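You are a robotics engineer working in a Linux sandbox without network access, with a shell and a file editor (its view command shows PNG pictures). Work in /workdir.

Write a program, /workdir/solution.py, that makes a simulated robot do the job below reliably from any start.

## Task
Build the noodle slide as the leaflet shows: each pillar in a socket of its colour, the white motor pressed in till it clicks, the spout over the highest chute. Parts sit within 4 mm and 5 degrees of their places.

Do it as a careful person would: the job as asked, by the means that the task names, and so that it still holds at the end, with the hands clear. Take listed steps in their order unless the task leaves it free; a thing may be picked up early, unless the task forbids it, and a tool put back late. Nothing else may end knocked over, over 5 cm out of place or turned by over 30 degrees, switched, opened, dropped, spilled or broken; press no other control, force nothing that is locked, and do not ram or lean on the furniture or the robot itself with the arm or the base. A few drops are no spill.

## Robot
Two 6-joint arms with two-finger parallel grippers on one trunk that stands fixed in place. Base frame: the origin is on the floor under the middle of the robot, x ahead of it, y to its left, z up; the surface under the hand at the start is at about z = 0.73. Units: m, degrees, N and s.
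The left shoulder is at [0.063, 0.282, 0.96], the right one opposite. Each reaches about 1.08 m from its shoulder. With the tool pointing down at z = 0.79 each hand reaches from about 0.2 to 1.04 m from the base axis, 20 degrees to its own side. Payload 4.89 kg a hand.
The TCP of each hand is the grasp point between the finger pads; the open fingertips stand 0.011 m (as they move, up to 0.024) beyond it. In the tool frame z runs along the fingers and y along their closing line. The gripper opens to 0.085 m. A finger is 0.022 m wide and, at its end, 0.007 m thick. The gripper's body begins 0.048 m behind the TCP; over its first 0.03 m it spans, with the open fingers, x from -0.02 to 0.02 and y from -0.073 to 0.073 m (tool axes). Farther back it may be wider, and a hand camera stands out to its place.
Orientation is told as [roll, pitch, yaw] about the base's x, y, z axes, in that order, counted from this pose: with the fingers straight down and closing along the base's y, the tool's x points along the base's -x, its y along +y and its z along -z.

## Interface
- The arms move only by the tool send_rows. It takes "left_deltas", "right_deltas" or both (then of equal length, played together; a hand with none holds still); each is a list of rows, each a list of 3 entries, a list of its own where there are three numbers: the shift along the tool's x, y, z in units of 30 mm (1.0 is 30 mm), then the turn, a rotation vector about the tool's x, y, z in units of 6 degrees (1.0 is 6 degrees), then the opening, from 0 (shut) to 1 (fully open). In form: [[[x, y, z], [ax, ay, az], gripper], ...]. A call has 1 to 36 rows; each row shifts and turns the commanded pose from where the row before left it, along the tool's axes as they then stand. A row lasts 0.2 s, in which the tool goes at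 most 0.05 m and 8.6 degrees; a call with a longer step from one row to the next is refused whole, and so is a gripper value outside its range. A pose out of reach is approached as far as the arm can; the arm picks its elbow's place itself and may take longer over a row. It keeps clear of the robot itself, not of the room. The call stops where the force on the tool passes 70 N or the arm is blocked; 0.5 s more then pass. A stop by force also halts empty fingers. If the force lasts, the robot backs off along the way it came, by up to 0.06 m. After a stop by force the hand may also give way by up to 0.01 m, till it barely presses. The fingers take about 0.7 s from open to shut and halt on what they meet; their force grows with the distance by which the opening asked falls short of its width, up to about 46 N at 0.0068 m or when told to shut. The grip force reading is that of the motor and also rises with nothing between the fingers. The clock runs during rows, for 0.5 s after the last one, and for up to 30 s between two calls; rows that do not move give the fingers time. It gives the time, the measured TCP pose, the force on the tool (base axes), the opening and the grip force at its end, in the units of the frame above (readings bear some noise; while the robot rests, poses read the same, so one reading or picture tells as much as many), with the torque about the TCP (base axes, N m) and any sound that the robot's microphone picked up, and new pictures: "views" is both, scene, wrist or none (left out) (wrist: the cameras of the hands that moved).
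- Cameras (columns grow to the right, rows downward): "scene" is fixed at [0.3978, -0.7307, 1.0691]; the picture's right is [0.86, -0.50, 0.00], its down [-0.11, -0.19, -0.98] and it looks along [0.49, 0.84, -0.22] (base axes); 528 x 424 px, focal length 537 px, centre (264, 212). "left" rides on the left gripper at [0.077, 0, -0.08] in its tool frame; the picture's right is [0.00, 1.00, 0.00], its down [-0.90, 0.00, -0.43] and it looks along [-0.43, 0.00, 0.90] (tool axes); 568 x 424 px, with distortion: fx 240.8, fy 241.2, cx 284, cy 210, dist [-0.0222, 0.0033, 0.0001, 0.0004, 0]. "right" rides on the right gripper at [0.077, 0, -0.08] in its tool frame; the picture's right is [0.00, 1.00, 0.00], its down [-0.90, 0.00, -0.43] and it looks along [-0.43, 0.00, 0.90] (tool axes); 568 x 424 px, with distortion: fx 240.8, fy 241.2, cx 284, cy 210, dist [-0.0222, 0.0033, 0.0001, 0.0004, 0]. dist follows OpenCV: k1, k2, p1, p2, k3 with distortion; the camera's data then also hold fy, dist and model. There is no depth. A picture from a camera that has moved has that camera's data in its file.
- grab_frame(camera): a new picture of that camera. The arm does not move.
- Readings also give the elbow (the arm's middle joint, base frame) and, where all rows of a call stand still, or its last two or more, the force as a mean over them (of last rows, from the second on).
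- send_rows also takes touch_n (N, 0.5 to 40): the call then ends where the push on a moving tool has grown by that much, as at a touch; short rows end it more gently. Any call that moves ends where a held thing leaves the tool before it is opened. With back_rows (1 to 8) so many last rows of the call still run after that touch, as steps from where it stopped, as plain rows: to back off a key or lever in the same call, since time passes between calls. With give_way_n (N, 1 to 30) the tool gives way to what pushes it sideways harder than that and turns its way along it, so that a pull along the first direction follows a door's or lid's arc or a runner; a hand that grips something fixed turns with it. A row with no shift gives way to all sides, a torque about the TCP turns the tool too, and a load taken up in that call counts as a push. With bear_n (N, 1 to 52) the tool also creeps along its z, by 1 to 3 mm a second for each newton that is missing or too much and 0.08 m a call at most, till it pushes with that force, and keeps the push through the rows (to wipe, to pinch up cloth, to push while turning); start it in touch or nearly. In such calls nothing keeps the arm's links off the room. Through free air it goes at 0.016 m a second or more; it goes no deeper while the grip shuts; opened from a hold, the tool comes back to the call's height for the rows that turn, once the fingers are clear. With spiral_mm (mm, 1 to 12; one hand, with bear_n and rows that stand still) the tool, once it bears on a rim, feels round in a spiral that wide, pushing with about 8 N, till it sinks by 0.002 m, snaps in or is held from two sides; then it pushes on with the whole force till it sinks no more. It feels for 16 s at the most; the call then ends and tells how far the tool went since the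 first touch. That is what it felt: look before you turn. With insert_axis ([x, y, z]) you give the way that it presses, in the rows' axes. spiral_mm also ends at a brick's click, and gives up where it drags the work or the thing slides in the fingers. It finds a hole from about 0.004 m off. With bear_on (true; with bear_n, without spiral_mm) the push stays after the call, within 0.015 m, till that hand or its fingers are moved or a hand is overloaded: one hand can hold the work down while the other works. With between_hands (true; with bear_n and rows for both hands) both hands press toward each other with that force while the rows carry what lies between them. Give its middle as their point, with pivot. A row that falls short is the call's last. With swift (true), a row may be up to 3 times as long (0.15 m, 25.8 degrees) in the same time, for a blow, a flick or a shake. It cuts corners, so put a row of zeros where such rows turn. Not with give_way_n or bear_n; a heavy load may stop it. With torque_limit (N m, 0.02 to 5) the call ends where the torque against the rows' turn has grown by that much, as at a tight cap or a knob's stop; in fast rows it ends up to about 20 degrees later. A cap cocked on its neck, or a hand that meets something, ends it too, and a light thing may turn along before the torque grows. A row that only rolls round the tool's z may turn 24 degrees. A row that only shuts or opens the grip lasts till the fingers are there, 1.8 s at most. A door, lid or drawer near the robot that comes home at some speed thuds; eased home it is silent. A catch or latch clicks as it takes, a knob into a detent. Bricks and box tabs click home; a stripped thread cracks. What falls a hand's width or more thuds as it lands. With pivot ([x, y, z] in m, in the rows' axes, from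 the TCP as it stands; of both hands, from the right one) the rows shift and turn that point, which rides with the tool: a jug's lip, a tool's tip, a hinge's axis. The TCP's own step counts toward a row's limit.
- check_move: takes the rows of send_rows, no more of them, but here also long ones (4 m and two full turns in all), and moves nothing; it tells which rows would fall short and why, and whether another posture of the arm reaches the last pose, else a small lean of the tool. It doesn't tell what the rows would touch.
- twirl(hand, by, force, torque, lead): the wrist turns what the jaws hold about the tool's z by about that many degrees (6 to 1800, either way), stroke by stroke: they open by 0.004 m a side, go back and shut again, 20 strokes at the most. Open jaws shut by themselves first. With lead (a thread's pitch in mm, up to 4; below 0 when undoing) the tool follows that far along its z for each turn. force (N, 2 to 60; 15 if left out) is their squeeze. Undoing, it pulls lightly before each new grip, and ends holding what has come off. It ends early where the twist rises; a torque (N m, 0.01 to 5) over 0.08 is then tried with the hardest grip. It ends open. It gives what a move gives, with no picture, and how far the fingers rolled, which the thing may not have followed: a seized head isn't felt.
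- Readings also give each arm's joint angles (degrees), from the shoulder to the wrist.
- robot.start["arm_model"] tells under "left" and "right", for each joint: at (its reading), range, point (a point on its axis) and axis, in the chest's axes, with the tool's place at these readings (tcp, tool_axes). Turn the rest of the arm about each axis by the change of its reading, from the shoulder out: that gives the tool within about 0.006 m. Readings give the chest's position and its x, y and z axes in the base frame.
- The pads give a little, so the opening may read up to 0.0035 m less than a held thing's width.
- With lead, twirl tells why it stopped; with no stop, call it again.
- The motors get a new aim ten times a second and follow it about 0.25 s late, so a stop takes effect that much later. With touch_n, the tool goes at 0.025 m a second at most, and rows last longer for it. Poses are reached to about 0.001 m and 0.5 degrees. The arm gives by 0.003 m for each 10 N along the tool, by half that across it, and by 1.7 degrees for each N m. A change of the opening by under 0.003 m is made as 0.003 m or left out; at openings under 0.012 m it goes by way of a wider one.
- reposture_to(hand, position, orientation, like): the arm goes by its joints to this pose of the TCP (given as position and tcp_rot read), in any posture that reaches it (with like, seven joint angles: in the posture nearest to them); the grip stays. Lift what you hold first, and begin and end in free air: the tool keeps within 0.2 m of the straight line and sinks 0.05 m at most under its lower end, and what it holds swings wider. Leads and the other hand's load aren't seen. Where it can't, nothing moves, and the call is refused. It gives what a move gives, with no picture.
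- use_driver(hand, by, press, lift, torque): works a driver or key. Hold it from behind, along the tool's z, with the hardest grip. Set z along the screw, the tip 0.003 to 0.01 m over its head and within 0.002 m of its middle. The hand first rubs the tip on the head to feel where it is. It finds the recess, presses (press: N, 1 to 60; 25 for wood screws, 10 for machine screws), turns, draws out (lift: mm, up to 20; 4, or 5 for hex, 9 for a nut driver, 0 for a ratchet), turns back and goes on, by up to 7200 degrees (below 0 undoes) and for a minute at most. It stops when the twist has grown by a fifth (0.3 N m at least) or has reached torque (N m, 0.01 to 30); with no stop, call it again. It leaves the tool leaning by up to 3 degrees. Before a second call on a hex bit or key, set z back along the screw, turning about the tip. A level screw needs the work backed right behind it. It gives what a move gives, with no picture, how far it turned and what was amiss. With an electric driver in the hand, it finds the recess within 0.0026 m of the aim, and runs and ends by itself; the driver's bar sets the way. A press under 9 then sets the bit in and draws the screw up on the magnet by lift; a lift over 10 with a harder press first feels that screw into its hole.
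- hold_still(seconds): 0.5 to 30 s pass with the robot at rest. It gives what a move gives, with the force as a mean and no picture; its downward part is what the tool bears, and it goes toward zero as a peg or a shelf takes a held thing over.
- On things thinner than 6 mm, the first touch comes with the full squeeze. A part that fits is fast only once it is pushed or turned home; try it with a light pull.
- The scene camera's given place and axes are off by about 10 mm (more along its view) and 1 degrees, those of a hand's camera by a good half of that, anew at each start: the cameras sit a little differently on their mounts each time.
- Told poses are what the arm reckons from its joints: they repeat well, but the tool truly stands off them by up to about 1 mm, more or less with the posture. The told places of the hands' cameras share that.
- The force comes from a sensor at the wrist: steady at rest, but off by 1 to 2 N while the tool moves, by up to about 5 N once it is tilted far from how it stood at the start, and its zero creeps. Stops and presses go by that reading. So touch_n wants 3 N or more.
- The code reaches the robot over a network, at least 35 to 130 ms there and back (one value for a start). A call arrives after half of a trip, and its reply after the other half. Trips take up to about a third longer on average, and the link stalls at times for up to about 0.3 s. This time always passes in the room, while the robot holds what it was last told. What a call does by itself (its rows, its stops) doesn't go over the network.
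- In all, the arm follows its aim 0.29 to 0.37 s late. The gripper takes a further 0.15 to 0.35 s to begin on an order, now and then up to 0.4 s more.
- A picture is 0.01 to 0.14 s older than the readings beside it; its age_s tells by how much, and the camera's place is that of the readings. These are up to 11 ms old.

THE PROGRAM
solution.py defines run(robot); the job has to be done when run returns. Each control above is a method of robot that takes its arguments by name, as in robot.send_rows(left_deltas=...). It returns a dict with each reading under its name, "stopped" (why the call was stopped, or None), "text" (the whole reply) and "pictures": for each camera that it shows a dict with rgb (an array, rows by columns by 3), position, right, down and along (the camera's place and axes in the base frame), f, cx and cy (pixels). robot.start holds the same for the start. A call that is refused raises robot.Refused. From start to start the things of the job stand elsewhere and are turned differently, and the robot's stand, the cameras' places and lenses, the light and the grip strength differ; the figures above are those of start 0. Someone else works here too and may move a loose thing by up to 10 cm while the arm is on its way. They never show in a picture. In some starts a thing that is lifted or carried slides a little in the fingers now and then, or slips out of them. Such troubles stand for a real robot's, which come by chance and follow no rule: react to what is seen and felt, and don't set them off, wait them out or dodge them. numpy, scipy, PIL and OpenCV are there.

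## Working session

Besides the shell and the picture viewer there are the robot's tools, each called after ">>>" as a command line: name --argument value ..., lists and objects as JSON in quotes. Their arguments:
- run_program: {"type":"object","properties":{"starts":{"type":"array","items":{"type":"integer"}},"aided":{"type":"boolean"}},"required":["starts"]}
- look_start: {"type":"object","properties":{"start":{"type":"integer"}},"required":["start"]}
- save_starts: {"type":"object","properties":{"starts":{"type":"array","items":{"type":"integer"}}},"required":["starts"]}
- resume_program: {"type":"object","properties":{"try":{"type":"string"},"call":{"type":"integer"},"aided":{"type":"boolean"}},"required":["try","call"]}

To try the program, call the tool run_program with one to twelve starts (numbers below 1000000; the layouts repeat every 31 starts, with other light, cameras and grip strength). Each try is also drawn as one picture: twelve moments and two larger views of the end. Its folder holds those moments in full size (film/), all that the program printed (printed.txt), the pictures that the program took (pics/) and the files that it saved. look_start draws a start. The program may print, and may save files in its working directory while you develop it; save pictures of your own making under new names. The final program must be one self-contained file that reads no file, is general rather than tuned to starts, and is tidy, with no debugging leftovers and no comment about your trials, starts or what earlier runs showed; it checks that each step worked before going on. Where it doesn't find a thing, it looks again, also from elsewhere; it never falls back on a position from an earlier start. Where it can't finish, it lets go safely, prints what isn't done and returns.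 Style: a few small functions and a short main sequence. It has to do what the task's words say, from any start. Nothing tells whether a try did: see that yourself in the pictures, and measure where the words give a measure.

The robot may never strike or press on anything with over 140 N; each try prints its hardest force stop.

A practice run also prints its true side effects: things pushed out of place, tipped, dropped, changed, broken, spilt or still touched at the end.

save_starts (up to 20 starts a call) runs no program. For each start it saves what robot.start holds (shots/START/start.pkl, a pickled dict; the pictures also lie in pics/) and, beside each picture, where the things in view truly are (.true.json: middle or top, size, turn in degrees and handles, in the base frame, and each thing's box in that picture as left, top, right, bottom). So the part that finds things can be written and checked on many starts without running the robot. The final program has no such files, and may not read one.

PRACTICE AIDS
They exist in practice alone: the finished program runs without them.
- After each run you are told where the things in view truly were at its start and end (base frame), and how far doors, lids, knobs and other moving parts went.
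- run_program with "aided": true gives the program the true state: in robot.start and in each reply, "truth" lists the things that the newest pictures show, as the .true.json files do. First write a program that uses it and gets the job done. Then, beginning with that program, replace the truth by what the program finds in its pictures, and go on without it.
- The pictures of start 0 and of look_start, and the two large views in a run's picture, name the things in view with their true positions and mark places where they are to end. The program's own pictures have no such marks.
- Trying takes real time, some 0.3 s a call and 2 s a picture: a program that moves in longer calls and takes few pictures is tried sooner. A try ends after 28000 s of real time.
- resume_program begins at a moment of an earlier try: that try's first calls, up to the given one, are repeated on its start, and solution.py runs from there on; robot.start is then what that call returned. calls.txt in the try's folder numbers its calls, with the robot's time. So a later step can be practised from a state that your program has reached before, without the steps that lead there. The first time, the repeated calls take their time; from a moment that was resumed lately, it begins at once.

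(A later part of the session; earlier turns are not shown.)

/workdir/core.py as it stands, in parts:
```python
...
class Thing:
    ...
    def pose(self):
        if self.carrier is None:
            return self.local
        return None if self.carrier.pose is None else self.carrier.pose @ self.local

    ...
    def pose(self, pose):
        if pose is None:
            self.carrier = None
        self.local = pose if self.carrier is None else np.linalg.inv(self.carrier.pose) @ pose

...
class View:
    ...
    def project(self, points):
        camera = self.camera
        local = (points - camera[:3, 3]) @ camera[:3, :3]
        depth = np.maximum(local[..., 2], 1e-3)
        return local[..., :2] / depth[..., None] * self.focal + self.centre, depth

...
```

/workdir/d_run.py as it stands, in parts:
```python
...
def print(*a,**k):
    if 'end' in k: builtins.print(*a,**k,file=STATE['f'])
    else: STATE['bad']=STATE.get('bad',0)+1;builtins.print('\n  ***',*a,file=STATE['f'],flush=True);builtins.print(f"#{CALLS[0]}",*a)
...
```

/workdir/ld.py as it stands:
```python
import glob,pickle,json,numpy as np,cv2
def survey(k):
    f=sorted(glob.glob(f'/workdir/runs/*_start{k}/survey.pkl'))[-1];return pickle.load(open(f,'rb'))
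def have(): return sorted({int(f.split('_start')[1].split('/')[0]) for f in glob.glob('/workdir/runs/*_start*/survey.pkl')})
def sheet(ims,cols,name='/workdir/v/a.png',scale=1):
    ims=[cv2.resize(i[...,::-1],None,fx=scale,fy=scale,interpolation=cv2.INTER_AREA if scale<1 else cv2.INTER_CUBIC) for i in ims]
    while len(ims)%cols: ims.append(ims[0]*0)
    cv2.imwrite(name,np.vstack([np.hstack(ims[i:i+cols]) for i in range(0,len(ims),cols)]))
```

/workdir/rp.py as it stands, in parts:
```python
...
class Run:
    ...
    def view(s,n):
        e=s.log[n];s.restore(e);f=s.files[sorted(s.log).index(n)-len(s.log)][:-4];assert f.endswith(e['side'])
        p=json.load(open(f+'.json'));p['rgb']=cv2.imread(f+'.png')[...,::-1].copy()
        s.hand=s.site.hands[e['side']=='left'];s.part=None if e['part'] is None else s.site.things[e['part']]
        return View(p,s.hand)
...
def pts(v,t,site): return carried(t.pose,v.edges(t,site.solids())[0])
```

>>> run_program --starts '[124,126,129,130,139,140,142,143,145,146,148,149]' --aided true

```text
start 124: the program ran to its end; ended at 1090 s after 501 calls; force stops 0; side effects: none; picture: runs/024_start124/film.png
truly, at the start (base frame, m): noodle slide tub middle [0.783, 0.184, 0.748], turned 6.0 degrees; blue-banded pillar middle [0.874, -0.065, 0.83], turned -90.0 degrees; blue-banded pillar middle [0.874, -0.245, 0.83], turned -90.0 degrees; bamboo chute middle [0.72, 0.461, 0.768], turned -91.0 degrees; white-banded pillar middle [0.798, -0.065, 0.807], turned -90.0 degrees; white-banded pillar middle [0.874, -0.185, 0.807], turned -90.0 degrees; bamboo chute middle [0.79, 0.46, 0.768], turned -91.0 degrees; yellow-banded pillar middle [0.722, -0.125, 0.783], turned -90.0 degrees; yellow-banded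 pillar middle [0.722, -0.245, 0.783], turned -90.0 degrees; bamboo chute middle [0.86, 0.459, 0.768], turned -91.0 degrees; red-banded pillar middle [0.99, -0.203, 0.755], turned 65.0 degrees; red-banded pillar middle [0.98, -0.268, 0.755], turned 67.0 degrees; bamboo chute middle [0.93, 0.459, 0.768], turned -91.0 degrees; riser pipe middle [0.798, -0.125, 0.798], turned -90.0 degrees; riser pipe middle [0.798, -0.245, 0.798], turned -90.0 degrees; noodle basket middle [0.638, 0.556, 0.75], turned 35.0 degrees
truly, at the end (base frame, m): noodle slide tub middle [0.783, 0.184, 0.748], turned 6.0 degrees; blue-banded pillar middle [0.774, 0.268, 0.837], turned -54.0 degrees; blue-banded pillar middle [0.844, 0.275, 0.837], turned -54.0 degrees; bamboo chute middle [0.791, 0.27, 0.95], turned 6.0 degrees; white-banded pillar middle [0.894, 0.225, 0.814], turned -85.0 degrees; white-banded pillar middle [0.901, 0.156, 0.814], turned -174.0 degrees; bamboo chute middle [0.896, 0.208, 0.903], turned -84.0 degrees; yellow-banded pillar middle [0.781, 0.098, 0.79], turned 38.0 degrees; yellow-banded pillar middle [0.851, 0.105, 0.79], turned -68.0 degrees; bamboo chute middle [0.835, 0.104, 0.856], turned -174.0 degrees; red-banded pillar middle [0.732, 0.148, 0.767], turned 56.0 degrees; red-banded pillar middle [0.724, 0.218, 0.767], turned 117.0 degrees; bamboo chute middle [0.73, 0.165, 0.809], turned 96.0 degrees; riser pipe middle [0.657, 0.256, 0.831], turned -54.0 degrees; riser pipe middle [0.657, 0.256, 0.931], turned -55.0 degrees; noodle basket middle [0.719, 0.27, 0.762], turned -49.0 degrees
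#501 cpu 123 real 1378 MB 229

start 126: the program ran to its end; ended at 1179 s after 512 calls; force stops 0; side effects: none; picture: runs/024_start126/film.png
truly, at the start (base frame, m): noodle slide tub middle [0.768, 0.156, 0.748], turned -89.0 degrees; blue-banded pillar middle [0.9, -0.054, 0.83], turned -91.0 degrees; blue-banded pillar middle [0.896, -0.234, 0.83], turned -91.0 degrees; bamboo chute middle [0.63, 0.482, 0.768], turned -81.0 degrees; white-banded pillar middle [0.824, -0.052, 0.807], turned -91.0 degrees; white-banded pillar middle [0.897, -0.174, 0.807], turned -91.0 degrees; bamboo chute middle [0.699, 0.494, 0.768], turned -81.0 degrees; yellow-banded pillar middle [0.747, -0.11, 0.783], turned -91.0 degrees; yellow-banded pillar middle [0.744, -0.23, 0.783], turned -91.0 degrees; bamboo chute middle [0.768, 0.505, 0.768], turned -81.0 degrees; red-banded pillar middle [0.534, -0.054, 0.755], turned 41.0 degrees; red-banded pillar middle [0.857, -0.365, 0.755], turned -130.0 degrees; bamboo chute middle [0.837, 0.516, 0.768], turned -81.0 degrees; riser pipe middle [0.823, -0.112, 0.798], turned -91.0 degrees; riser pipe middle [0.82, -0.232, 0.798], turned -91.0 degrees; noodle basket middle [0.541, 0.528, 0.75], turned -17.0 degrees
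truly, at the end (base frame, m): noodle slide tub middle [0.768, 0.156, 0.748], turned -89.0 degrees; blue-banded pillar middle [0.854, 0.088, 0.837], turned -149.0 degrees; blue-banded pillar middle [0.853, 0.158, 0.837], turned -90.0 degrees; bamboo chute middle [0.853, 0.141, 0.95], turned -88.0 degrees; white-banded pillar middle [0.801, 0.041, 0.814], turned -89.0 degrees; white-banded pillar middle [0.73, 0.04, 0.814], turned 45.0 degrees; bamboo chute middle [0.784, 0.041, 0.903], turned -179.0 degrees; yellow-banded pillar middle [0.683, 0.163, 0.79], turned -14.0 degrees; yellow-banded pillar middle [0.685, 0.094, 0.79], turned -60.0 degrees; bamboo chute middle [0.684, 0.11, 0.856], turned 92.0 degrees; red-banded pillar middle [0.737, 0.21, 0.767], turned -99.0 degrees; bamboo chute middle [0.753, 0.211, 0.809], turned 1.0 degrees; riser pipe middle [0.85, 0.276, 0.831], turned -104.0 degrees; riser pipe middle [0.85, 0.276, 0.931], turned -106.0 degrees; noodle basket middle [0.86, 0.213, 0.762], turned -15.0 degrees; water spout middle [0.851, 0.249, 0.999], turned -89.0 degrees
#512 cpu 115 real 1416 MB 230

start 129: the program ran to its end; ended at 1180 s after 518 calls; force stops 0; side effects: none; picture: runs/024_start129/film.png
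truly, at the start (base frame, m): noodle slide tub middle [0.767, 0.06, 0.748], turned -89.0 degrees; blue-banded pillar middle [0.865, -0.156, 0.83], turned -89.0 degrees; blue-banded pillar middle [0.868, -0.336, 0.83], turned -89.0 degrees; bamboo chute middle [0.723, 0.348, 0.768], turned -93.0 degrees; white-banded pillar middle [0.789, -0.157, 0.807], turned -89.0 degrees; white-banded pillar middle [0.867, -0.276, 0.807], turned -89.0 degrees; bamboo chute middle [0.793, 0.345, 0.768], turned -93.0 degrees; yellow-banded pillar middle [0.714, -0.218, 0.783], turned -89.0 degrees; yellow-banded pillar middle [0.716, -0.338, 0.783], turned -89.0 degrees; bamboo chute middle [0.863, 0.341, 0.768], turned -93.0 degrees; red-banded pillar middle [0.994, 0.02, 0.755], turned 72.0 degrees; red-banded pillar middle [0.994, -0.113, 0.755], turned -127.0 degrees; bamboo chute middle [0.933, 0.337, 0.768], turned -93.0 degrees; riser pipe middle [0.79, -0.217, 0.798], turned -89.0 degrees; riser pipe middle [0.792, -0.337, 0.798], turned -89.0 degrees; noodle basket middle [0.635, 0.289, 0.75], turned 166.0 degrees
truly, at the end (base frame, m): noodle slide tub middle [0.767, 0.061, 0.748], turned -89.0 degrees; blue-banded pillar middle [0.853, 0.063, 0.837], turned -13.0 degrees; blue-banded pillar middle [0.854, -0.007, 0.837], turned 2.0 degrees; bamboo chute middle [0.853, 0.046, 0.95], turned -89.0 degrees; white-banded pillar middle [0.8, -0.054, 0.814], turned -119.0 degrees; white-banded pillar middle [0.73, -0.056, 0.814], turned -42.0 degrees; bamboo chute middle [0.783, -0.054, 0.903], turned -178.0 degrees; yellow-banded pillar middle [0.684, -0.002, 0.79], turned -58.0 degrees; yellow-banded pillar middle [0.682, 0.068, 0.79], turned 2.0 degrees; bamboo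 chute middle [0.683, 0.015, 0.856], turned 91.0 degrees; red-banded pillar middle [0.736, 0.115, 0.767], turned 89.0 degrees; red-banded pillar middle [0.806, 0.116, 0.767], turned -112.0 degrees; bamboo chute middle [0.753, 0.115, 0.809], turned 2.0 degrees; riser pipe middle [0.849, 0.181, 0.931], turned -102.0 degrees; riser pipe middle [0.849, 0.18, 0.831], turned -88.0 degrees; noodle basket middle [0.859, 0.117, 0.762], turned -163.0 degrees
#297 blue pillar: no free way for the arm
#518 cpu 125 real 1427 MB 230

start 130: the program ran to its end; ended at 465 s after 158 calls; force stops 0; side effects: slide pump on the floor; picture: runs/024_start130/film.png
truly, at the start (base frame, m): noodle slide tub middle [0.676, 0.037, 0.748], turned -95.0 degrees; blue-banded pillar middle [0.76, -0.195, 0.83], turned -84.0 degrees; blue-banded pillar middle [0.778, -0.374, 0.83], turned -84.0 degrees; bamboo chute middle [0.609, 0.344, 0.768], turned -78.0 degrees; white-banded pillar middle [0.684, -0.202, 0.807], turned -84.0 degrees; white-banded pillar middle [0.772, -0.314, 0.807], turned -84.0 degrees; bamboo chute middle [0.677, 0.359, 0.768], turned -78.0 degrees; yellow-banded pillar middle [0.615, -0.27, 0.783], turned -84.0 degrees; yellow-banded pillar middle [0.627, -0.389, 0.783], turned -84.0 degrees; bamboo chute middle [0.746, 0.373, 0.768], turned -78.0 degrees; red-banded pillar middle [0.47, 0.058, 0.755], turned 11.0 degrees; red-banded pillar middle [0.474, -0.353, 0.755], turned -172.0 degrees; bamboo chute middle [0.814, 0.388, 0.768], turned -78.0 degrees; riser pipe middle [0.691, -0.262, 0.798], turned -84.0 degrees; riser pipe middle [0.703, -0.382, 0.798], turned -84.0 degrees; noodle basket middle [0.518, 0.268, 0.75], turned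 -100.0 degrees
truly, at the end (base frame, m): noodle slide tub middle [0.676, 0.037, 0.748], turned -95.0 degrees; blue-banded pillar middle [0.76, -0.195, 0.83], turned -84.0 degrees; blue-banded pillar middle [0.778, -0.374, 0.83], turned -84.0 degrees; bamboo chute middle [0.609, 0.344, 0.768], turned -78.0 degrees; white-banded pillar middle [0.684, -0.202, 0.807], turned -84.0 degrees; white-banded pillar middle [0.772, -0.314, 0.807], turned -84.0 degrees; bamboo chute middle [0.677, 0.359, 0.768], turned -78.0 degrees; yellow-banded pillar middle [0.615, -0.27, 0.783], turned -84.0 degrees; yellow-banded pillar middle [0.627, -0.389, 0.783], turned -84.0 degrees; bamboo chute middle [0.746, 0.373, 0.768], turned -78.0 degrees; red-banded pillar middle [0.47, 0.058, 0.755], turned 11.0 degrees; red-banded pillar middle [0.474, -0.353, 0.755], turned -172.0 degrees; bamboo chute middle [0.814, 0.388, 0.768], turned -78.0 degrees; riser pipe middle [0.691, -0.262, 0.798], turned -84.0 degrees; riser pipe middle [0.703, -0.382, 0.798], turned -84.0 degrees; noodle basket middle [0.773, 0.085, 0.762], turned -120.0 degrees
#82 motor: the left hand did not arrive: stopped in row 5 (left hand): the held thing left the tool; the commanded pose is now the measured one
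#156 Stopped, as the motor could not be placed. Not built in: motor, red pillar, red pillar, chute, yellow pillar, yellow pillar, chute, white pillar, white pillar, chute, blue pillar, blue pillar, chute, riser, riser, spout, black pillar, dish.
#158 cpu 146 real 626 MB 290

start 139: the program ran to its end; ended at 1140 s after 517 calls; force stops 0; side effects: none; picture: runs/024_start139/film.png
truly, at the start (base frame, m): noodle slide tub middle [0.67, 0.11, 0.748], turned -90.0 degrees; blue-banded pillar middle [0.774, -0.115, 0.83], turned -90.0 degrees; blue-banded pillar middle [0.774, -0.295, 0.83], turned -90.0 degrees; bamboo chute middle [0.611, 0.438, 0.768], turned -85.0 degrees; white-banded pillar middle [0.698, -0.115, 0.807], turned -90.0 degrees; white-banded pillar middle [0.774, -0.235, 0.807], turned -90.0 degrees; bamboo chute middle [0.681, 0.444, 0.768], turned -85.0 degrees; yellow-banded pillar middle [0.622, -0.175, 0.783], turned -90.0 degrees; yellow-banded pillar middle [0.622, -0.295, 0.783], turned -90.0 degrees; bamboo chute middle [0.751, 0.45, 0.768], turned -85.0 degrees; red-banded pillar middle [0.881, 0.08, 0.755], turned 22.0 degrees; red-banded pillar middle [0.877, -0.226, 0.755], turned 103.0 degrees; bamboo chute middle [0.821, 0.456, 0.768], turned -85.0 degrees; riser pipe middle [0.698, -0.175, 0.798], turned -90.0 degrees; riser pipe middle [0.698, -0.295, 0.798], turned -90.0 degrees; noodle basket middle [0.52, 0.323, 0.75], turned -126.0 degrees
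truly, at the end (base frame, m): noodle slide tub middle [0.67, 0.11, 0.748], turned -90.0 degrees; blue-banded pillar middle [0.755, 0.04, 0.837], turned -149.0 degrees; blue-banded pillar middle [0.755, 0.11, 0.837], turned -45.0 degrees; bamboo chute middle [0.755, 0.094, 0.95], turned -90.0 degrees; white-banded pillar middle [0.7, -0.005, 0.814], turned -76.0 degrees; white-banded pillar middle [0.63, -0.005, 0.814], turned -46.0 degrees; bamboo chute middle [0.684, -0.005, 0.903], turned 180.0 degrees; yellow-banded pillar middle [0.585, 0.05, 0.79], turned -74.0 degrees; yellow-banded pillar middle [0.585, 0.12, 0.79], turned 0.0 degrees; bamboo chute middle [0.585, 0.067, 0.856], turned 90.0 degrees; red-banded pillar middle [0.64, 0.165, 0.767], turned 22.0 degrees; red-banded pillar middle [0.71, 0.165, 0.767], turned 58.0 degrees; bamboo chute middle [0.657, 0.166, 0.809], turned 0.0 degrees; riser pipe middle [0.755, 0.228, 0.831], turned -104.0 degrees; riser pipe middle [0.755, 0.228, 0.931], turned -114.0 degrees; noodle basket middle [0.763, 0.165, 0.762], turned -81.0 degrees
#517 cpu 128 real 1428 MB 229

start 140: the program ran to its end; ended at 1106 s after 502 calls; force stops 0; side effects: none; picture: runs/024_start140/film.png
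truly, at the start (base frame, m): noodle slide tub middle [0.828, 0.093, 0.748], turned 2.0 degrees; blue-banded pillar middle [0.924, -0.165, 0.83], turned -90.0 degrees; blue-banded pillar middle [0.924, -0.345, 0.83], turned -90.0 degrees; bamboo chute middle [0.746, 0.373, 0.768], turned -73.0 degrees; white-banded pillar middle [0.848, -0.165, 0.807], turned -90.0 degrees; white-banded pillar middle [0.924, -0.285, 0.807], turned -90.0 degrees; bamboo chute middle [0.812, 0.394, 0.768], turned -73.0 degrees; yellow-banded pillar middle [0.772, -0.225, 0.783], turned -90.0 degrees; yellow-banded pillar middle [0.772, -0.345, 0.783], turned -90.0 degrees; bamboo chute middle [0.879, 0.415, 0.768], turned -73.0 degrees; red-banded pillar middle [0.634, -0.249, 0.755], turned 84.0 degrees; red-banded pillar middle [0.633, 0.002, 0.755], turned -133.0 degrees; bamboo chute middle [0.946, 0.436, 0.768], turned -73.0 degrees; riser pipe middle [0.848, -0.225, 0.798], turned -90.0 degrees; riser pipe middle [0.848, -0.345, 0.798], turned -90.0 degrees; noodle basket middle [0.639, 0.3, 0.75], turned 10.0 degrees
truly, at the end (base frame, m): noodle slide tub middle [0.828, 0.093, 0.748], turned 2.0 degrees; blue-banded pillar middle [0.825, 0.178, 0.837], turned -28.0 degrees; blue-banded pillar middle [0.895, 0.18, 0.837], turned -73.0 degrees; bamboo chute middle [0.842, 0.178, 0.95], turned 2.0 degrees; white-banded pillar middle [0.944, 0.057, 0.814], turned -133.0 degrees; white-banded pillar middle [0.942, 0.127, 0.814], turned -88.0 degrees; bamboo chute middle [0.943, 0.11, 0.903], turned -88.0 degrees; yellow-banded pillar middle [0.891, 0.01, 0.79], turned -73.0 degrees; yellow-banded pillar middle [0.821, 0.007, 0.79], turned -88.0 degrees; bamboo chute middle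 [0.874, 0.009, 0.856], turned -178.0 degrees; red-banded pillar middle [0.774, 0.061, 0.767], turned 114.0 degrees; red-banded pillar middle [0.772, 0.131, 0.767], turned -176.0 degrees; bamboo chute middle [0.773, 0.078, 0.809], turned 92.0 degrees; riser pipe middle [0.707, 0.174, 0.931], turned -58.0 degrees; riser pipe middle [0.707, 0.174, 0.831], turned -44.0 degrees; noodle basket middle [0.771, 0.184, 0.762], turned -48.0 degrees
#203 chute: it stands otherwise than planned for
#502 cpu 103 real 1361 MB 229

start 142: the program ran to its end; ended at 1109 s after 510 calls; force stops 0; side effects: none; picture: runs/024_start142/film.png
truly, at the start (base frame, m): noodle slide tub middle [0.67, 0.16, 0.748], turned -90.0 degrees; blue-banded pillar middle [0.82, -0.121, 0.83], turned -102.0 degrees; blue-banded pillar middle [0.781, -0.297, 0.83], turned -102.0 degrees; bamboo chute middle [0.622, 0.464, 0.768], turned -93.0 degrees; white-banded pillar middle [0.745, -0.105, 0.807], turned -102.0 degrees; white-banded pillar middle [0.794, -0.238, 0.807], turned -102.0 degrees; bamboo chute middle [0.691, 0.46, 0.768], turned -93.0 degrees; yellow-banded pillar middle [0.658, -0.147, 0.783], turned -102.0 degrees; yellow-banded pillar middle [0.632, -0.264, 0.783], turned -102.0 degrees; bamboo chute middle [0.761, 0.456, 0.768], turned -93.0 degrees; red-banded pillar middle [0.886, -0.109, 0.755], turned 107.0 degrees; red-banded pillar middle [0.636, -0.027, 0.755], turned 176.0 degrees; bamboo chute middle [0.831, 0.452, 0.768], turned -93.0 degrees; riser pipe middle [0.733, -0.163, 0.798], turned -102.0 degrees; riser pipe middle [0.707, -0.281, 0.798], turned -102.0 degrees; noodle basket middle [0.516, 0.393, 0.75], turned 73.0 degrees
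truly, at the end (base frame, m): noodle slide tub middle [0.67, 0.16, 0.748], turned -90.0 degrees; blue-banded pillar middle [0.756, 0.09, 0.837], turned -148.0 degrees; blue-banded pillar middle [0.755, 0.16, 0.837], turned -58.0 degrees; bamboo chute middle [0.755, 0.144, 0.95], turned -90.0 degrees; white-banded pillar middle [0.7, 0.045, 0.814], turned -73.0 degrees; white-banded pillar middle [0.63, 0.045, 0.814], turned -34.0 degrees; bamboo chute middle [0.684, 0.045, 0.903], turned 180.0 degrees; yellow-banded pillar middle [0.585, 0.17, 0.79], turned -31.0 degrees; yellow-banded pillar middle [0.585, 0.1, 0.79], turned -72.0 degrees; bamboo chute middle [0.585, 0.117, 0.856], turned 90.0 degrees; red-banded pillar middle [0.64, 0.215, 0.767], turned 142.0 degrees; red-banded pillar middle [0.71, 0.215, 0.767], turned -94.0 degrees; bamboo chute middle [0.657, 0.215, 0.809], turned 0.0 degrees; riser pipe middle [0.755, 0.278, 0.831], turned -118.0 degrees; riser pipe middle [0.755, 0.278, 0.931], turned -116.0 degrees; noodle basket middle [0.762, 0.215, 0.762], turned 83.0 degrees
#510 cpu 123 real 1366 MB 228

start 143: the program ran to its end; ended at 1205 s after 518 calls; force stops 0; side effects: none; picture: runs/024_start143/film.png
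truly, at the start (base frame, m): noodle slide tub middle [0.699, 0.059, 0.748], turned -88.0 degrees; blue-banded pillar middle [0.823, -0.153, 0.83], turned -92.0 degrees; blue-banded pillar middle [0.817, -0.333, 0.83], turned -92.0 degrees; bamboo chute middle [0.652, 0.492, 0.762], turned -95.0 degrees; white-banded pillar middle [0.747, -0.151, 0.807], turned -92.0 degrees; white-banded pillar middle [0.819, -0.273, 0.807], turned -92.0 degrees; bamboo chute middle [0.701, 0.359, 0.768], turned -89.0 degrees; yellow-banded pillar middle [0.669, -0.208, 0.783], turned -92.0 degrees; yellow-banded pillar middle [0.665, -0.328, 0.783], turned -92.0 degrees; bamboo chute middle [0.771, 0.36, 0.768], turned -89.0 degrees; red-banded pillar middle [0.89, -0.299, 0.755], turned -93.0 degrees; red-banded pillar middle [0.914, -0.071, 0.755], turned 33.0 degrees; bamboo chute middle [0.879, 0.277, 0.761], turned 90.0 degrees; riser pipe middle [0.745, -0.211, 0.798], turned -92.0 degrees; riser pipe middle [0.741, -0.331, 0.798], turned -92.0 degrees; noodle basket middle [0.52, 0.363, 0.75], turned -101.0 degrees
truly, at the end (base frame, m): noodle slide tub middle [0.699, 0.059, 0.748], turned -88.0 degrees; blue-banded pillar middle [0.786, -0.007, 0.837], turned -149.0 degrees; blue-banded pillar middle [0.784, 0.062, 0.837], turned -45.0 degrees; bamboo chute middle [0.784, 0.046, 0.95], turned -87.0 degrees; white-banded pillar middle [0.734, -0.054, 0.814], turned -105.0 degrees; white-banded pillar middle [0.663, -0.057, 0.814], turned -46.0 degrees; bamboo chute middle [0.717, -0.055, 0.903], turned -177.0 degrees; yellow-banded pillar middle [0.614, 0.066, 0.79], turned 1.0 degrees; yellow-banded pillar middle [0.616, -0.004, 0.79], turned -59.0 degrees;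 bamboo chute middle [0.616, 0.013, 0.856], turned 93.0 degrees; red-banded pillar middle [0.737, 0.116, 0.767], turned 59.0 degrees; red-banded pillar middle [0.666, 0.113, 0.767], turned 51.0 degrees; bamboo chute middle [0.683, 0.113, 0.809], turned 2.0 degrees; riser pipe middle [0.779, 0.181, 0.831], turned -104.0 degrees; riser pipe middle [0.778, 0.181, 0.931], turned -105.0 degrees; noodle basket middle [0.79, 0.119, 0.762], turned -83.0 degrees
#518 cpu 143 real 1493 MB 230

start 145: the program ran to its end; ended at 1027 s after 468 calls; force stops 0; side effects: none; picture: runs/024_start145/film.png
truly, at the start (base frame, m): noodle slide tub middle [0.704, 0.018, 0.748], turned 80.0 degrees; blue-banded pillar middle [0.824, -0.215, 0.83], turned -90.0 degrees; blue-banded pillar middle [0.824, -0.395, 0.83], turned -90.0 degrees; bamboo chute middle [0.66, 0.316, 0.768], turned -91.0 degrees; white-banded pillar middle [0.748, -0.215, 0.807], turned -90.0 degrees; white-banded pillar middle [0.824, -0.335, 0.807], turned -90.0 degrees; bamboo chute middle [0.73, 0.315, 0.768], turned -91.0 degrees; yellow-banded pillar middle [0.672, -0.275, 0.783], turned -90.0 degrees; yellow-banded pillar middle [0.672, -0.395, 0.783], turned -90.0 degrees; bamboo chute middle [0.8, 0.314, 0.768], turned -91.0 degrees; red-banded pillar middle [0.904, -0.377, 0.755], turned 45.0 degrees; red-banded pillar middle [0.849, -0.467, 0.755], turned 84.0 degrees; bamboo chute middle [0.87, 0.312, 0.768], turned -91.0 degrees; riser pipe middle [0.748, -0.275, 0.798], turned -90.0 degrees; riser pipe middle [0.748, -0.395, 0.798], turned -90.0 degrees; noodle basket middle [0.567, 0.287, 0.75], turned 21.0 degrees
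truly, at the end (base frame, m): noodle slide tub middle [0.704, 0.018, 0.748], turned 80.0 degrees; blue-banded pillar middle [0.62, 0.034, 0.837], turned -101.0 degrees; blue-banded pillar middle [0.632, 0.102, 0.837], turned 5.0 degrees; bamboo chute middle [0.624, 0.05, 0.95], turned 80.0 degrees; white-banded pillar middle [0.695, 0.137, 0.814], turned -70.0 degrees; white-banded pillar middle [0.764, 0.125, 0.814], turned -145.0 degrees; bamboo chute middle [0.71, 0.134, 0.903], turned -10.0 degrees; yellow-banded pillar middle [0.786, -0.006, 0.79], turned -145.0 degrees; yellow-banded pillar middle [0.798, 0.062, 0.79], turned -40.0 degrees; bamboo chute middle [0.795, 0.046, 0.856], turned -100.0 degrees; red-banded pillar middle [0.724, -0.041, 0.767], turned 124.0 degrees; red-banded pillar middle [0.655, -0.029, 0.767], turned 105.0 degrees; bamboo chute middle [0.708, -0.039, 0.809], turned 169.0 degrees; riser pipe middle [0.599, -0.083, 0.931], turned -70.0 degrees; riser pipe middle [0.599, -0.083, 0.831], turned -40.0 degrees; noodle basket middle [0.603, -0.02, 0.762], turned -3.0 degrees
#468 cpu 108 real 1276 MB 229

start 146: the program ran to its end; ended at 1511 s after 621 calls; force stops 0; side effects: none; picture: runs/024_start146/film.png
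truly, at the start (base frame, m): noodle slide tub middle [0.701, 0.143, 0.748], turned -91.0 degrees; blue-banded pillar middle [0.729, -0.08, 0.83], turned -88.0 degrees; blue-banded pillar middle [0.734, -0.26, 0.83], turned -88.0 degrees; bamboo chute middle [0.59, 0.43, 0.768], turned -83.0 degrees; white-banded pillar middle [0.653, -0.082, 0.807], turned -88.0 degrees; white-banded pillar middle [0.732, -0.2, 0.807], turned -88.0 degrees; bamboo chute middle [0.659, 0.439, 0.768], turned -83.0 degrees; yellow-banded pillar middle [0.578, -0.144, 0.783], turned -88.0 degrees; yellow-banded pillar middle [0.582, -0.264, 0.783], turned -88.0 degrees; bamboo chute middle [0.728, 0.448, 0.768], turned -83.0 degrees; red-banded pillar middle [0.918, -0.132, 0.755], turned -106.0 degrees; red-banded pillar middle [0.58, -0.204, 0.76], turned -88.0 degrees; bamboo chute middle [0.798, 0.457, 0.768], turned -83.0 degrees; riser pipe middle [0.654, -0.142, 0.798], turned -88.0 degrees; riser pipe middle [0.658, -0.262, 0.798], turned -88.0 degrees; noodle basket middle [0.506, 0.441, 0.75], turned 13.0 degrees
truly, at the end (base frame, m): noodle slide tub middle [0.701, 0.143, 0.748], turned -91.0 degrees; blue-banded pillar middle [0.786, 0.141, 0.837], turned -75.0 degrees; blue-banded pillar middle [0.785, 0.071, 0.837], turned -134.0 degrees; bamboo chute middle [0.786, 0.124, 0.95], turned -91.0 degrees; white-banded pillar middle [0.729, 0.028, 0.814], turned -60.0 degrees; white-banded pillar middle [0.659, 0.029, 0.814], turned 45.0 degrees; bamboo chute middle [0.712, 0.028, 0.903], turned 179.0 degrees; yellow-banded pillar middle [0.615, 0.084, 0.79], turned -72.0 degrees; yellow-banded pillar middle [0.617, 0.154, 0.79], turned 2.0 degrees; bamboo chute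 middle [0.615, 0.101, 0.856], turned 89.0 degrees; red-banded pillar middle [0.673, 0.198, 0.767], turned -136.0 degrees; red-banded pillar middle [0.743, 0.197, 0.767], turned -53.0 degrees; bamboo chute middle [0.689, 0.198, 0.809], turned -1.0 degrees; riser pipe middle [0.789, 0.259, 0.931], turned -94.0 degrees; riser pipe middle [0.789, 0.259, 0.831], turned -88.0 degrees; noodle basket middle [0.796, 0.196, 0.762], turned 27.0 degrees
#129 red pillar: the left hand did not arrive: stopped in row 22 (left hand): the held thing left the tool; the commanded pose is now the measured one
#166 red pillar: it is not where it was
#621 cpu 214 real 1843 MB 244

start 148: the program ran to its end; ended at 1079 s after 494 calls; force stops 0; side effects: none; picture: runs/024_start148/film.png
truly, at the start (base frame, m): noodle slide tub middle [0.639, 0.014, 0.748], turned -89.0 degrees; blue-banded pillar middle [0.774, -0.215, 0.83], turned -90.0 degrees; blue-banded pillar middle [0.774, -0.395, 0.83], turned -90.0 degrees; bamboo chute middle [0.586, 0.372, 0.768], turned -97.0 degrees; white-banded pillar middle [0.698, -0.215, 0.807], turned -90.0 degrees; white-banded pillar middle [0.774, -0.335, 0.807], turned -90.0 degrees; bamboo chute middle [0.656, 0.363, 0.768], turned -97.0 degrees; yellow-banded pillar middle [0.622, -0.275, 0.783], turned -90.0 degrees; yellow-banded pillar middle [0.622, -0.395, 0.783], turned -90.0 degrees; bamboo chute middle [0.725, 0.355, 0.768], turned -97.0 degrees; red-banded pillar middle [0.6, -0.175, 0.755], turned 103.0 degrees; red-banded pillar middle [0.48, -0.232, 0.755], turned 2.0 degrees; bamboo chute middle [0.795, 0.346, 0.768], turned -97.0 degrees; riser pipe middle [0.698, -0.275, 0.798], turned -90.0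 degrees; riser pipe middle [0.698, -0.395, 0.798], turned -90.0 degrees; noodle basket middle [0.496, 0.276, 0.75], turned 116.0 degrees
truly, at the end (base frame, m): noodle slide tub middle [0.639, 0.014, 0.748], turned -89.0 degrees; blue-banded pillar middle [0.725, -0.056, 0.837], turned -29.0 degrees; blue-banded pillar middle [0.725, 0.015, 0.837], turned -44.0 degrees; bamboo chute middle [0.725, -0.002, 0.95], turned -89.0 degrees; white-banded pillar middle [0.671, -0.101, 0.814], turned -119.0 degrees; white-banded pillar middle [0.6, -0.102, 0.814], turned -45.0 degrees; bamboo chute middle [0.655, -0.101, 0.903], turned -179.0 degrees; yellow-banded pillar middle [0.555, -0.048, 0.79], turned -59.0 degrees; yellow-banded pillar middle [0.555, 0.022, 0.79], turned 15.0 degrees; bamboo chute middle [0.555, -0.031, 0.856], turned 90.0 degrees; red-banded pillar middle [0.609, 0.068, 0.767], turned -170.0 degrees; bamboo chute middle [0.626, 0.069, 0.809], turned 1.0 degrees; riser pipe middle [0.723, 0.133, 0.931], turned -44.0 degrees; riser pipe middle [0.723, 0.133, 0.831], turned -120.0 degrees; noodle basket middle [0.732, 0.07, 0.762], turned 102.0 degrees; water spout middle [0.723, 0.106, 0.999], turned -89.0 degrees
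#494 cpu 121 real 1336 MB 224

start 149: the program ran to its end; ended at 1098 s after 482 calls; force stops 0; side effects: none; picture: runs/024_start149/film.png
truly, at the start (base frame, m): noodle slide tub middle [0.675, 0.02, 0.748], turned 103.0 degrees; blue-banded pillar middle [0.824, -0.215, 0.83], turned -90.0 degrees; blue-banded pillar middle [0.824, -0.395, 0.83], turned -90.0 degrees; bamboo chute middle [0.658, 0.373, 0.768], turned -102.0 degrees; white-banded pillar middle [0.748, -0.215, 0.807], turned -90.0 degrees; white-banded pillar middle [0.824, -0.335, 0.807], turned -90.0 degrees; bamboo chute middle [0.726, 0.358, 0.768], turned -102.0 degrees; yellow-banded pillar middle [0.672, -0.275, 0.783], turned -90.0 degrees; yellow-banded pillar middle [0.672, -0.395, 0.783], turned -90.0 degrees; bamboo chute middle [0.795, 0.344, 0.768], turned -102.0 degrees; red-banded pillar middle [0.648, -0.486, 0.755], turned 24.0 degrees; red-banded pillar middle [0.586, -0.504, 0.755], turned -142.0 degrees; bamboo chute middle [0.863, 0.329, 0.768], turned -102.0 degrees; riser pipe middle [0.748, -0.275, 0.798], turned -90.0 degrees; riser pipe middle [0.748, -0.395, 0.798], turned -90.0 degrees; noodle basket middle [0.555, 0.297, 0.75], turned -36.0 degrees
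truly, at the end (base frame, m): noodle slide tub middle [0.675, 0.02, 0.748], turned 103.0 degrees; blue-banded pillar middle [0.592, 0.0, 0.837], turned -77.0 degrees; blue-banded pillar middle [0.576, 0.068, 0.837], turned 27.0 degrees; bamboo chute middle [0.588, 0.016, 0.95], turned 104.0 degrees; white-banded pillar middle [0.619, 0.125, 0.814], turned -93.0 degrees; white-banded pillar middle [0.687, 0.141, 0.814], turned -111.0 degrees; bamboo chute middle [0.635, 0.129, 0.903], turned 13.0 degrees; yellow-banded pillar middle [0.743, 0.098, 0.79], turned -47.0 degrees; yellow-banded pillar middle [0.76, 0.031, 0.79], turned -152.0 degrees; bamboo chute middle [0.747, 0.082, 0.856], turned -77.0 degrees; red-banded pillar middle [0.717, -0.026, 0.767], turned 52.0 degrees; red-banded pillar middle [0.648, -0.043, 0.767], turned -83.0 degrees; bamboo chute middle [0.701, -0.031, 0.809], turned -166.0 degrees; riser pipe middle [0.62, -0.114, 0.931], turned -47.0 degrees; riser pipe middle [0.62, -0.114, 0.831], turned -17.0 degrees; noodle basket middle [0.597, -0.055, 0.762], turned -36.0 degrees
#482 cpu 122 real 1379 MB 229
```

```bash
cd /workdir; cut -c1-330 runs/024_start130/log.txt | head -20; echo; grep -A12 "^#1[0-2][0-9] .*red" runs/024_start146/log.txt | cut -c1-300 | head -24; cat > t70.py <<'E'
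from rp import *
R=Run('024_start130');ns=[n for n in R.log if 60<=n<=100];print(ns);ims=[]
for n in ns[:9]:
    v=R.view(n);s=R.site;t=s.kit['motor'][0]
    im=np.clip(v.rgb*(105./np.median(v.rgb[v.open>0])),0,255).astype(np.uint8).copy()
    if t.pose is not None:
      for q in v.project(pts(v,t,s))[0]: cv2.circle(im,(int(q[0]),int(q[1])),1,(255,0,0),-1)
    cv2.putText(im,str(n),(5,20),0,.7,(255,255,0),2);ims.append(im);print(n,R.hand.pose[:3,3],None if t.pose is None else t.centre,t.carrier and t.local[:3,3]*1e3)
sheet(ims,3,scale=.8);print(s.area.low,s.area.high)
E
python t70.py
```

```text
tub74 lea56 bla45 blu46 blu46 whi47 whi49 yel41 yel38 dis48 red45 red34 chu50 chu51 chu48 chu50 ris46 ris46 mot41 bas53 spo35 pil67 chu40 miss315.0/0.3 
#48 139s basket r0/0 [518.1 268.4 750.2]  ght#52:48/0.5/0d f6:0.7 ght#56:50/0.2/0d f30:0.5 hold#61:48/0.7/0.0d w57.3 
    put hold#63:47/0.1/0.0d tub:67/0.9 f5:5.2 tub:75/0.2 ted#68:50/0.4/1d miss0.4/0.6 miss388.9/0.3 
#68 187s motor l0/0 [517.8 443.2 754.8]  ght#72:55/0.3/0d f6:0.7 ght#76:56/0.3/0d f30:0.4 hold#81:51/0.4/0.2d w45.2 
    put 
  !#82 stopped in row 5 (left hand): the held thing left the tool; the commanded pose is now the measured one F [-0.6  0.4  0.2] w 1.3 
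  *** motor: the left hand did not arrive: stopped in row 5 (left hand): the held thing left the tool; the commanded pose is now the measured one
<#83 heard: thud > 
  FIND#156 motor False cpu 100 
  *** Stopped, as the motor could not be placed. Not built in: motor, red pillar, red pillar, chute, yellow pillar, yellow pillar, chute, white pillar, white pillar, chute, blue pillar, blue pillar, chute, riser, riser, spout, black pillar, dish.

  *** cpu 146 real 626 MB 290

#115 304s red pillar l0/0 [ 580.6 -204.7  760.1]  ght#119:46/1.0/0d f6:0.9 ght#123:51/0.2/0d f30:0.2 hold#128:55/0.5/-0.1d w24.0 
    put 
  !#129 stopped in row 22 (left hand): the held thing left the tool; the commanded pose is now the measured one F [-0.7 -1.   0.5] w 0.0 
  *** red pillar: the left hand did not arrive: stopped in row 22 (left hand): the held thing left the tool; the commanded pose is now the measured one

  TRUTH#132 red [713. 174. 754.] tilt90 off [-40.6  24.5  13. ] 
  FIND#162 red pillar (array([713.3, 173.6, 756.4]), 100, np.float64(0.29)) cpu 25 miss38.0/100.3 
#162 431s red pillar l9/13 [713.3 173.6 756.4] STATION ght#166:24/1.0/0d 
  *** red pillar: it is not where it was

  TRUTH#169 red [713. 174. 754.] tilt90 off [-41.4  24.1  13. ] 
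  FIND#199 red pillar (array([712.5, 174.4, 754. ]), 88, np.float64(0.31)) cpu 25 miss39.6/88.4 
#199 555s red pillar r21/11 [712.5 174.4 754. ] STATION ght#203:53/0.3/1d f6:0.5 ght#207:53/0.2/0d f30:1.1 hold#211:47/0.2/0.2d w23.6 
[61, 63, 68, 72, 76, 81, 85, 87, 89, 91, 93, 95, 97, 99]
61 [0.52 0.27 0.79] [0.52 0.44 0.75] None
63 [0.77 0.08 0.81] [0.52 0.44 0.75] None
68 [0.77 0.08 0.84] [0.52 0.44 0.75] None
72 [0.52 0.44 0.83] [0.52 0.44 0.75] None
76 [0.52 0.44 0.77] [0.52 0.44 0.75] None
81 [0.52 0.44 0.8 ] [0.52 0.44 0.79] [ 0.26 -0.72 36.9 ]
85 [0.58 0.46 1.03] None None
87 [0.58 0.43 1.03] None None
89 [0.51 0.5  1.02] None None
[ 0.47 -0.49  0.  ] [1.1  0.51 0.73]
```

View /workdir/v/a.png

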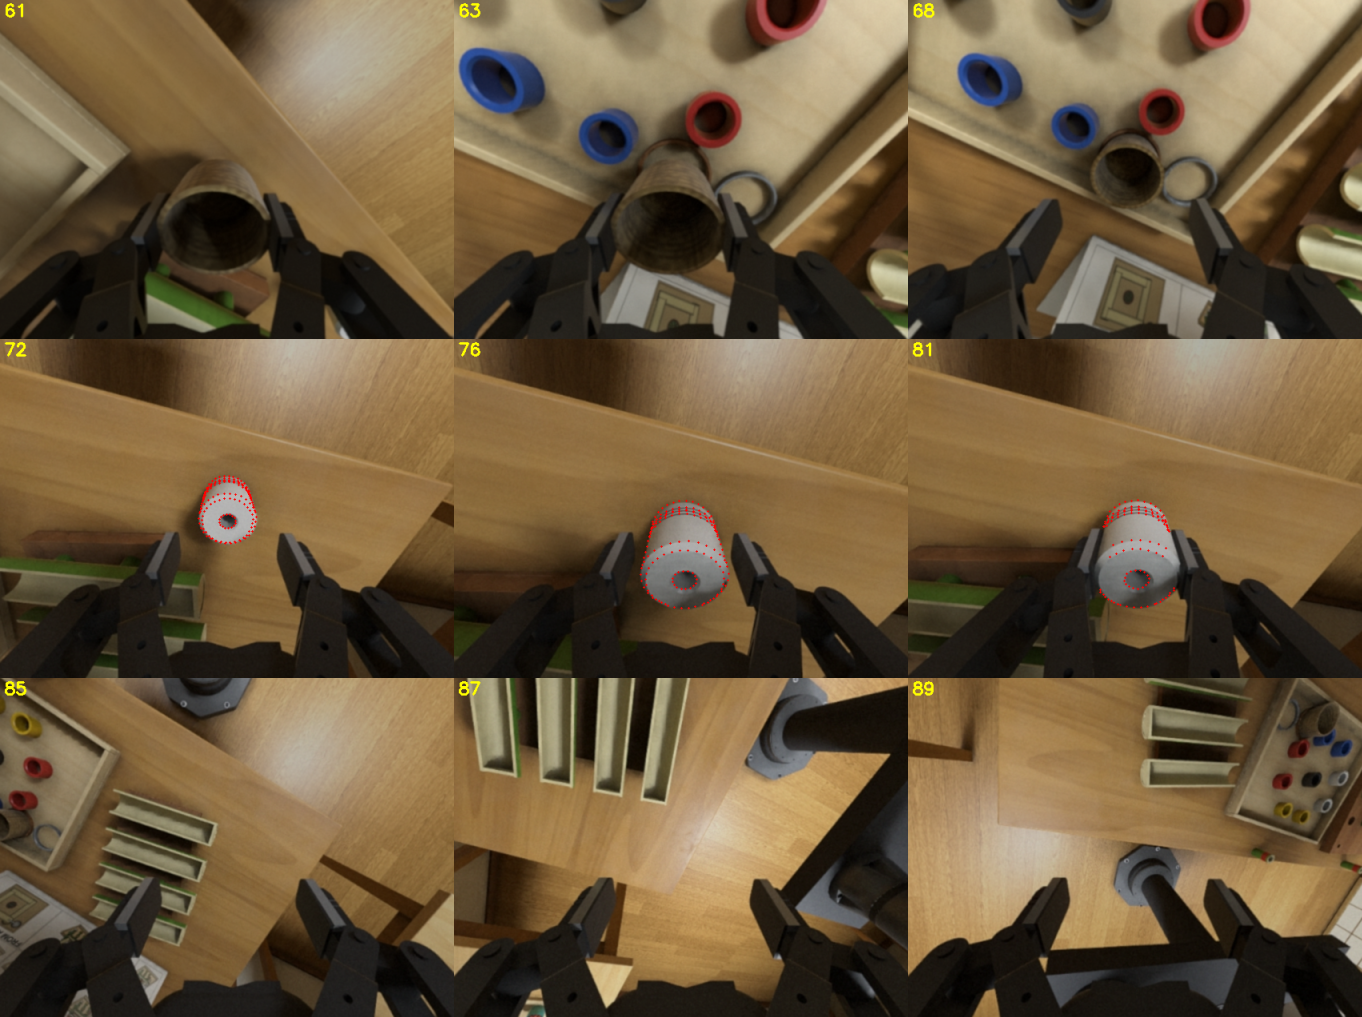

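View /workdir/runs/024_start130/film.png

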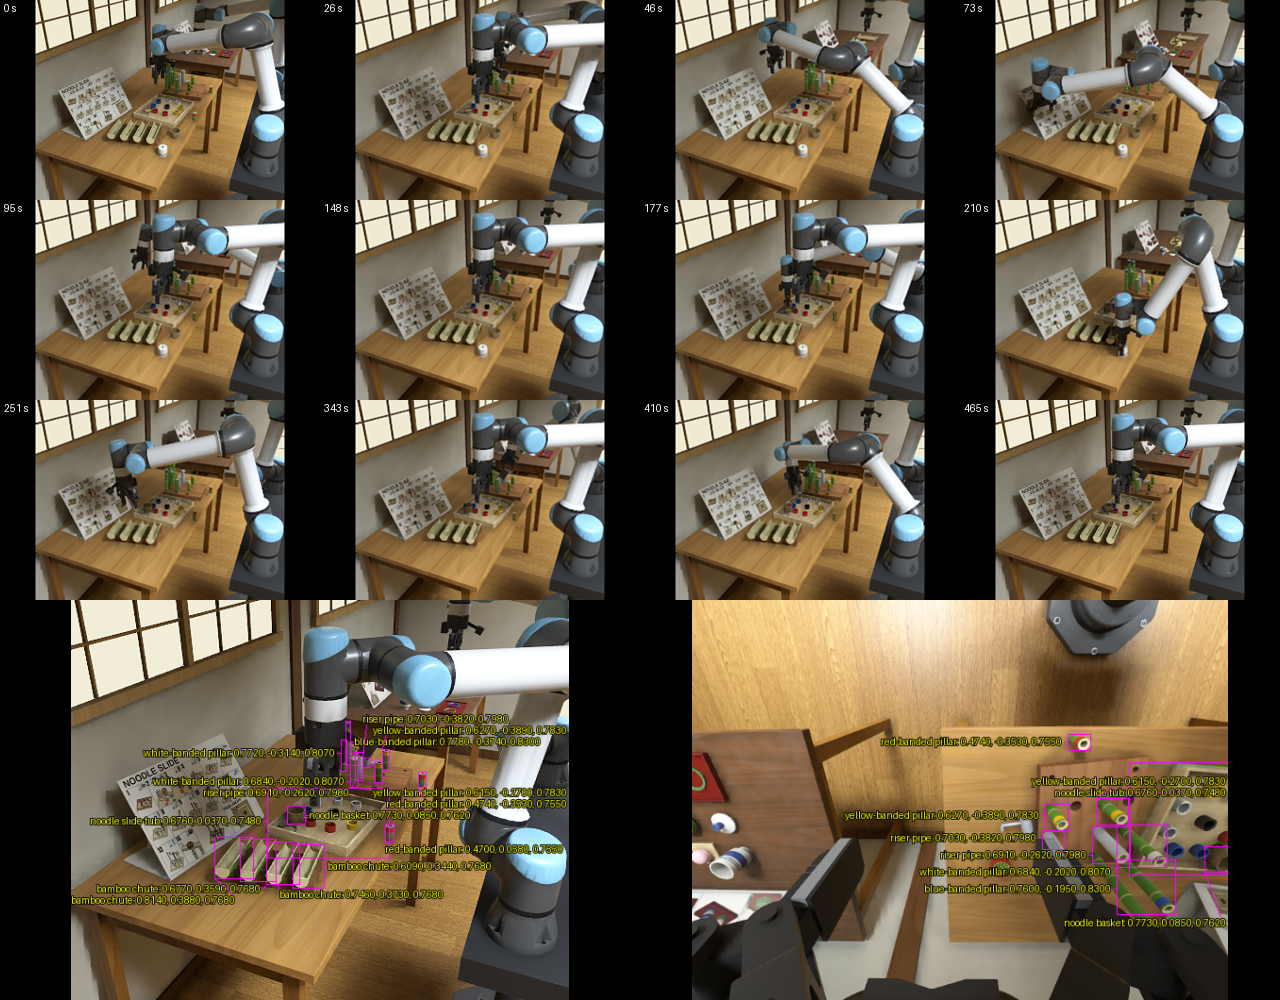

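```bash
cd /workdir; cat > solution.py <<'E'
def run(robot):
    print(robot.start["text"][:900])
    for k in range(8):
        r = robot.grab_frame(camera="left")
        print(k, r.get("time_s"))
E
sed -n 79,84p runs/024_start130/calls.txt
```

```text
79 210.4 s send_rows
80 212.9 s send_rows
81 213.0 s grab_frame
82 216.6 s send_rows
83 218.7 s send_rows
84 221.4 s send_rows
```

>>> resume_program --try "024_start130" --call 82

```text
start 130: the program ran to its end; ended at 217 s after 8 calls; force stops 0; side effects: slide pump on the floor; picture: runs/025_start130/film.png
truly, at the start (base frame, m): noodle slide tub middle [0.676, 0.037, 0.748], turned -95.0 degrees; blue-banded pillar middle [0.76, -0.195, 0.83], turned -84.0 degrees; blue-banded pillar middle [0.778, -0.374, 0.83], turned -84.0 degrees; bamboo chute middle [0.609, 0.344, 0.768], turned -78.0 degrees; white-banded pillar middle [0.684, -0.202, 0.807], turned -84.0 degrees; white-banded pillar middle [0.772, -0.314, 0.807], turned -84.0 degrees; bamboo chute middle [0.677, 0.359, 0.768], turned -78.0 degrees; yellow-banded pillar middle [0.615, -0.27, 0.783], turned -84.0 degrees; yellow-banded pillar middle [0.627, -0.389, 0.783], turned -84.0 degrees; bamboo chute middle [0.746, 0.373, 0.768], turned -78.0 degrees; red-banded pillar middle [0.47, 0.058, 0.755], turned 11.0 degrees; red-banded pillar middle [0.474, -0.353, 0.755], turned -172.0 degrees; bamboo chute middle [0.814, 0.388, 0.768], turned -78.0 degrees; riser pipe middle [0.691, -0.262, 0.798], turned -84.0 degrees; riser pipe middle [0.703, -0.382, 0.798], turned -84.0 degrees; noodle basket middle [0.518, 0.268, 0.75], turned -100.0 degrees
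truly, at the end (base frame, m): noodle slide tub middle [0.676, 0.037, 0.748], turned -95.0 degrees; blue-banded pillar middle [0.76, -0.195, 0.83], turned -84.0 degrees; blue-banded pillar middle [0.778, -0.374, 0.83], turned -84.0 degrees; bamboo chute middle [0.609, 0.344, 0.768], turned -78.0 degrees; white-banded pillar middle [0.684, -0.202, 0.807], turned -84.0 degrees; white-banded pillar middle [0.772, -0.314, 0.807], turned -84.0 degrees; bamboo chute middle [0.677, 0.359, 0.768], turned -78.0 degrees; yellow-banded pillar middle [0.615, -0.27, 0.783], turned -84.0 degrees; yellow-banded pillar middle [0.627, -0.389, 0.783], turned -84.0 degrees; bamboo chute middle [0.746, 0.373, 0.768], turned -78.0 degrees; red-banded pillar middle [0.47, 0.058, 0.755], turned 11.0 degrees; red-banded pillar middle [0.474, -0.353, 0.755], turned -172.0 degrees; bamboo chute middle [0.814, 0.388, 0.768], turned -78.0 degrees; riser pipe middle [0.691, -0.262, 0.798], turned -84.0 degrees; riser pipe middle [0.703, -0.382, 0.798], turned -84.0 degrees; noodle basket middle [0.773, 0.085, 0.762], turned -120.0 degrees
time_s: 216.6
left_position: [0.5348, 0.4304, 0.8605]
left_tcp_rot: [0.5, -0.4, 4.0]
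left_contact_force: [-0.6, 0.4, 0.2]
left_torque: [-0.06, -0.11, -0.03]
left_width: 0.0013
left_grip_force: 1.5
left_joint angles: [-17.4, 10.3, 0.0, 124.6, 135.4, 90.4, -13.4]
left_elbow: [0.134, 0.4359, 1.3781]
right_position: [0.4511, -0.6005, 1.1498]
right_tcp_rot: [0.2, 0.3, 0.1]
right_contact_force: [-0.1, -0.1, -0.2]
right_torque: [0.06, -0.01, -0.04]
right_width: 0.0764
right_grip_force: 0.1
right_joint angles: [-42.9, -11.0, 0.0, 98.8, 87.5, 90.1, -42.9]
right_elbow: [0.0049, -0.36, 1.3769]
left joints allow a turn about the tool's z of: [160.0, -180.0]
chest position: [-0.0001, -0.0, 0.9599]
chest axes: [[1.0, 0.0, 0.0], [0.0, 1.0, 0.0], [0.0, 0.0, 1.0]]
stopped in row 5 (left hand): the held thing left the tool; the commanded pose is now the measured one
0 None
1 None
2 None
3 None
4 None
5 None
6 None
7 None
```

```bash
cd /workdir; python - <<'E'
import glob,cv2
from ld import sheet
f=sorted(glob.glob('runs/025_start130/pics/*.png'));print(f)
sheet([cv2.imread(x)[...,::-1] for x in f if 'left' in x or 'scene' in x and 0][:9],3,scale=.75)
E
ls runs/025_start130/film
```

```text
['runs/025_start130/pics/105_left.png', 'runs/025_start130/pics/106_left.png', 'runs/025_start130/pics/107_left.png', 'runs/025_start130/pics/108_left.png', 'runs/025_start130/pics/109_left.png', 'runs/025_start130/pics/110_left.png', 'runs/025_start130/pics/111_left.png', 'runs/025_start130/pics/112_left.png']
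00_0s.png
01_14s.png
02_32s.png
03_46s.png
04_67s.png
05_81s.png
06_95s.png
07_139s.png
08_157s.png
09_177s.png
10_199s.png
11_217s.png
```

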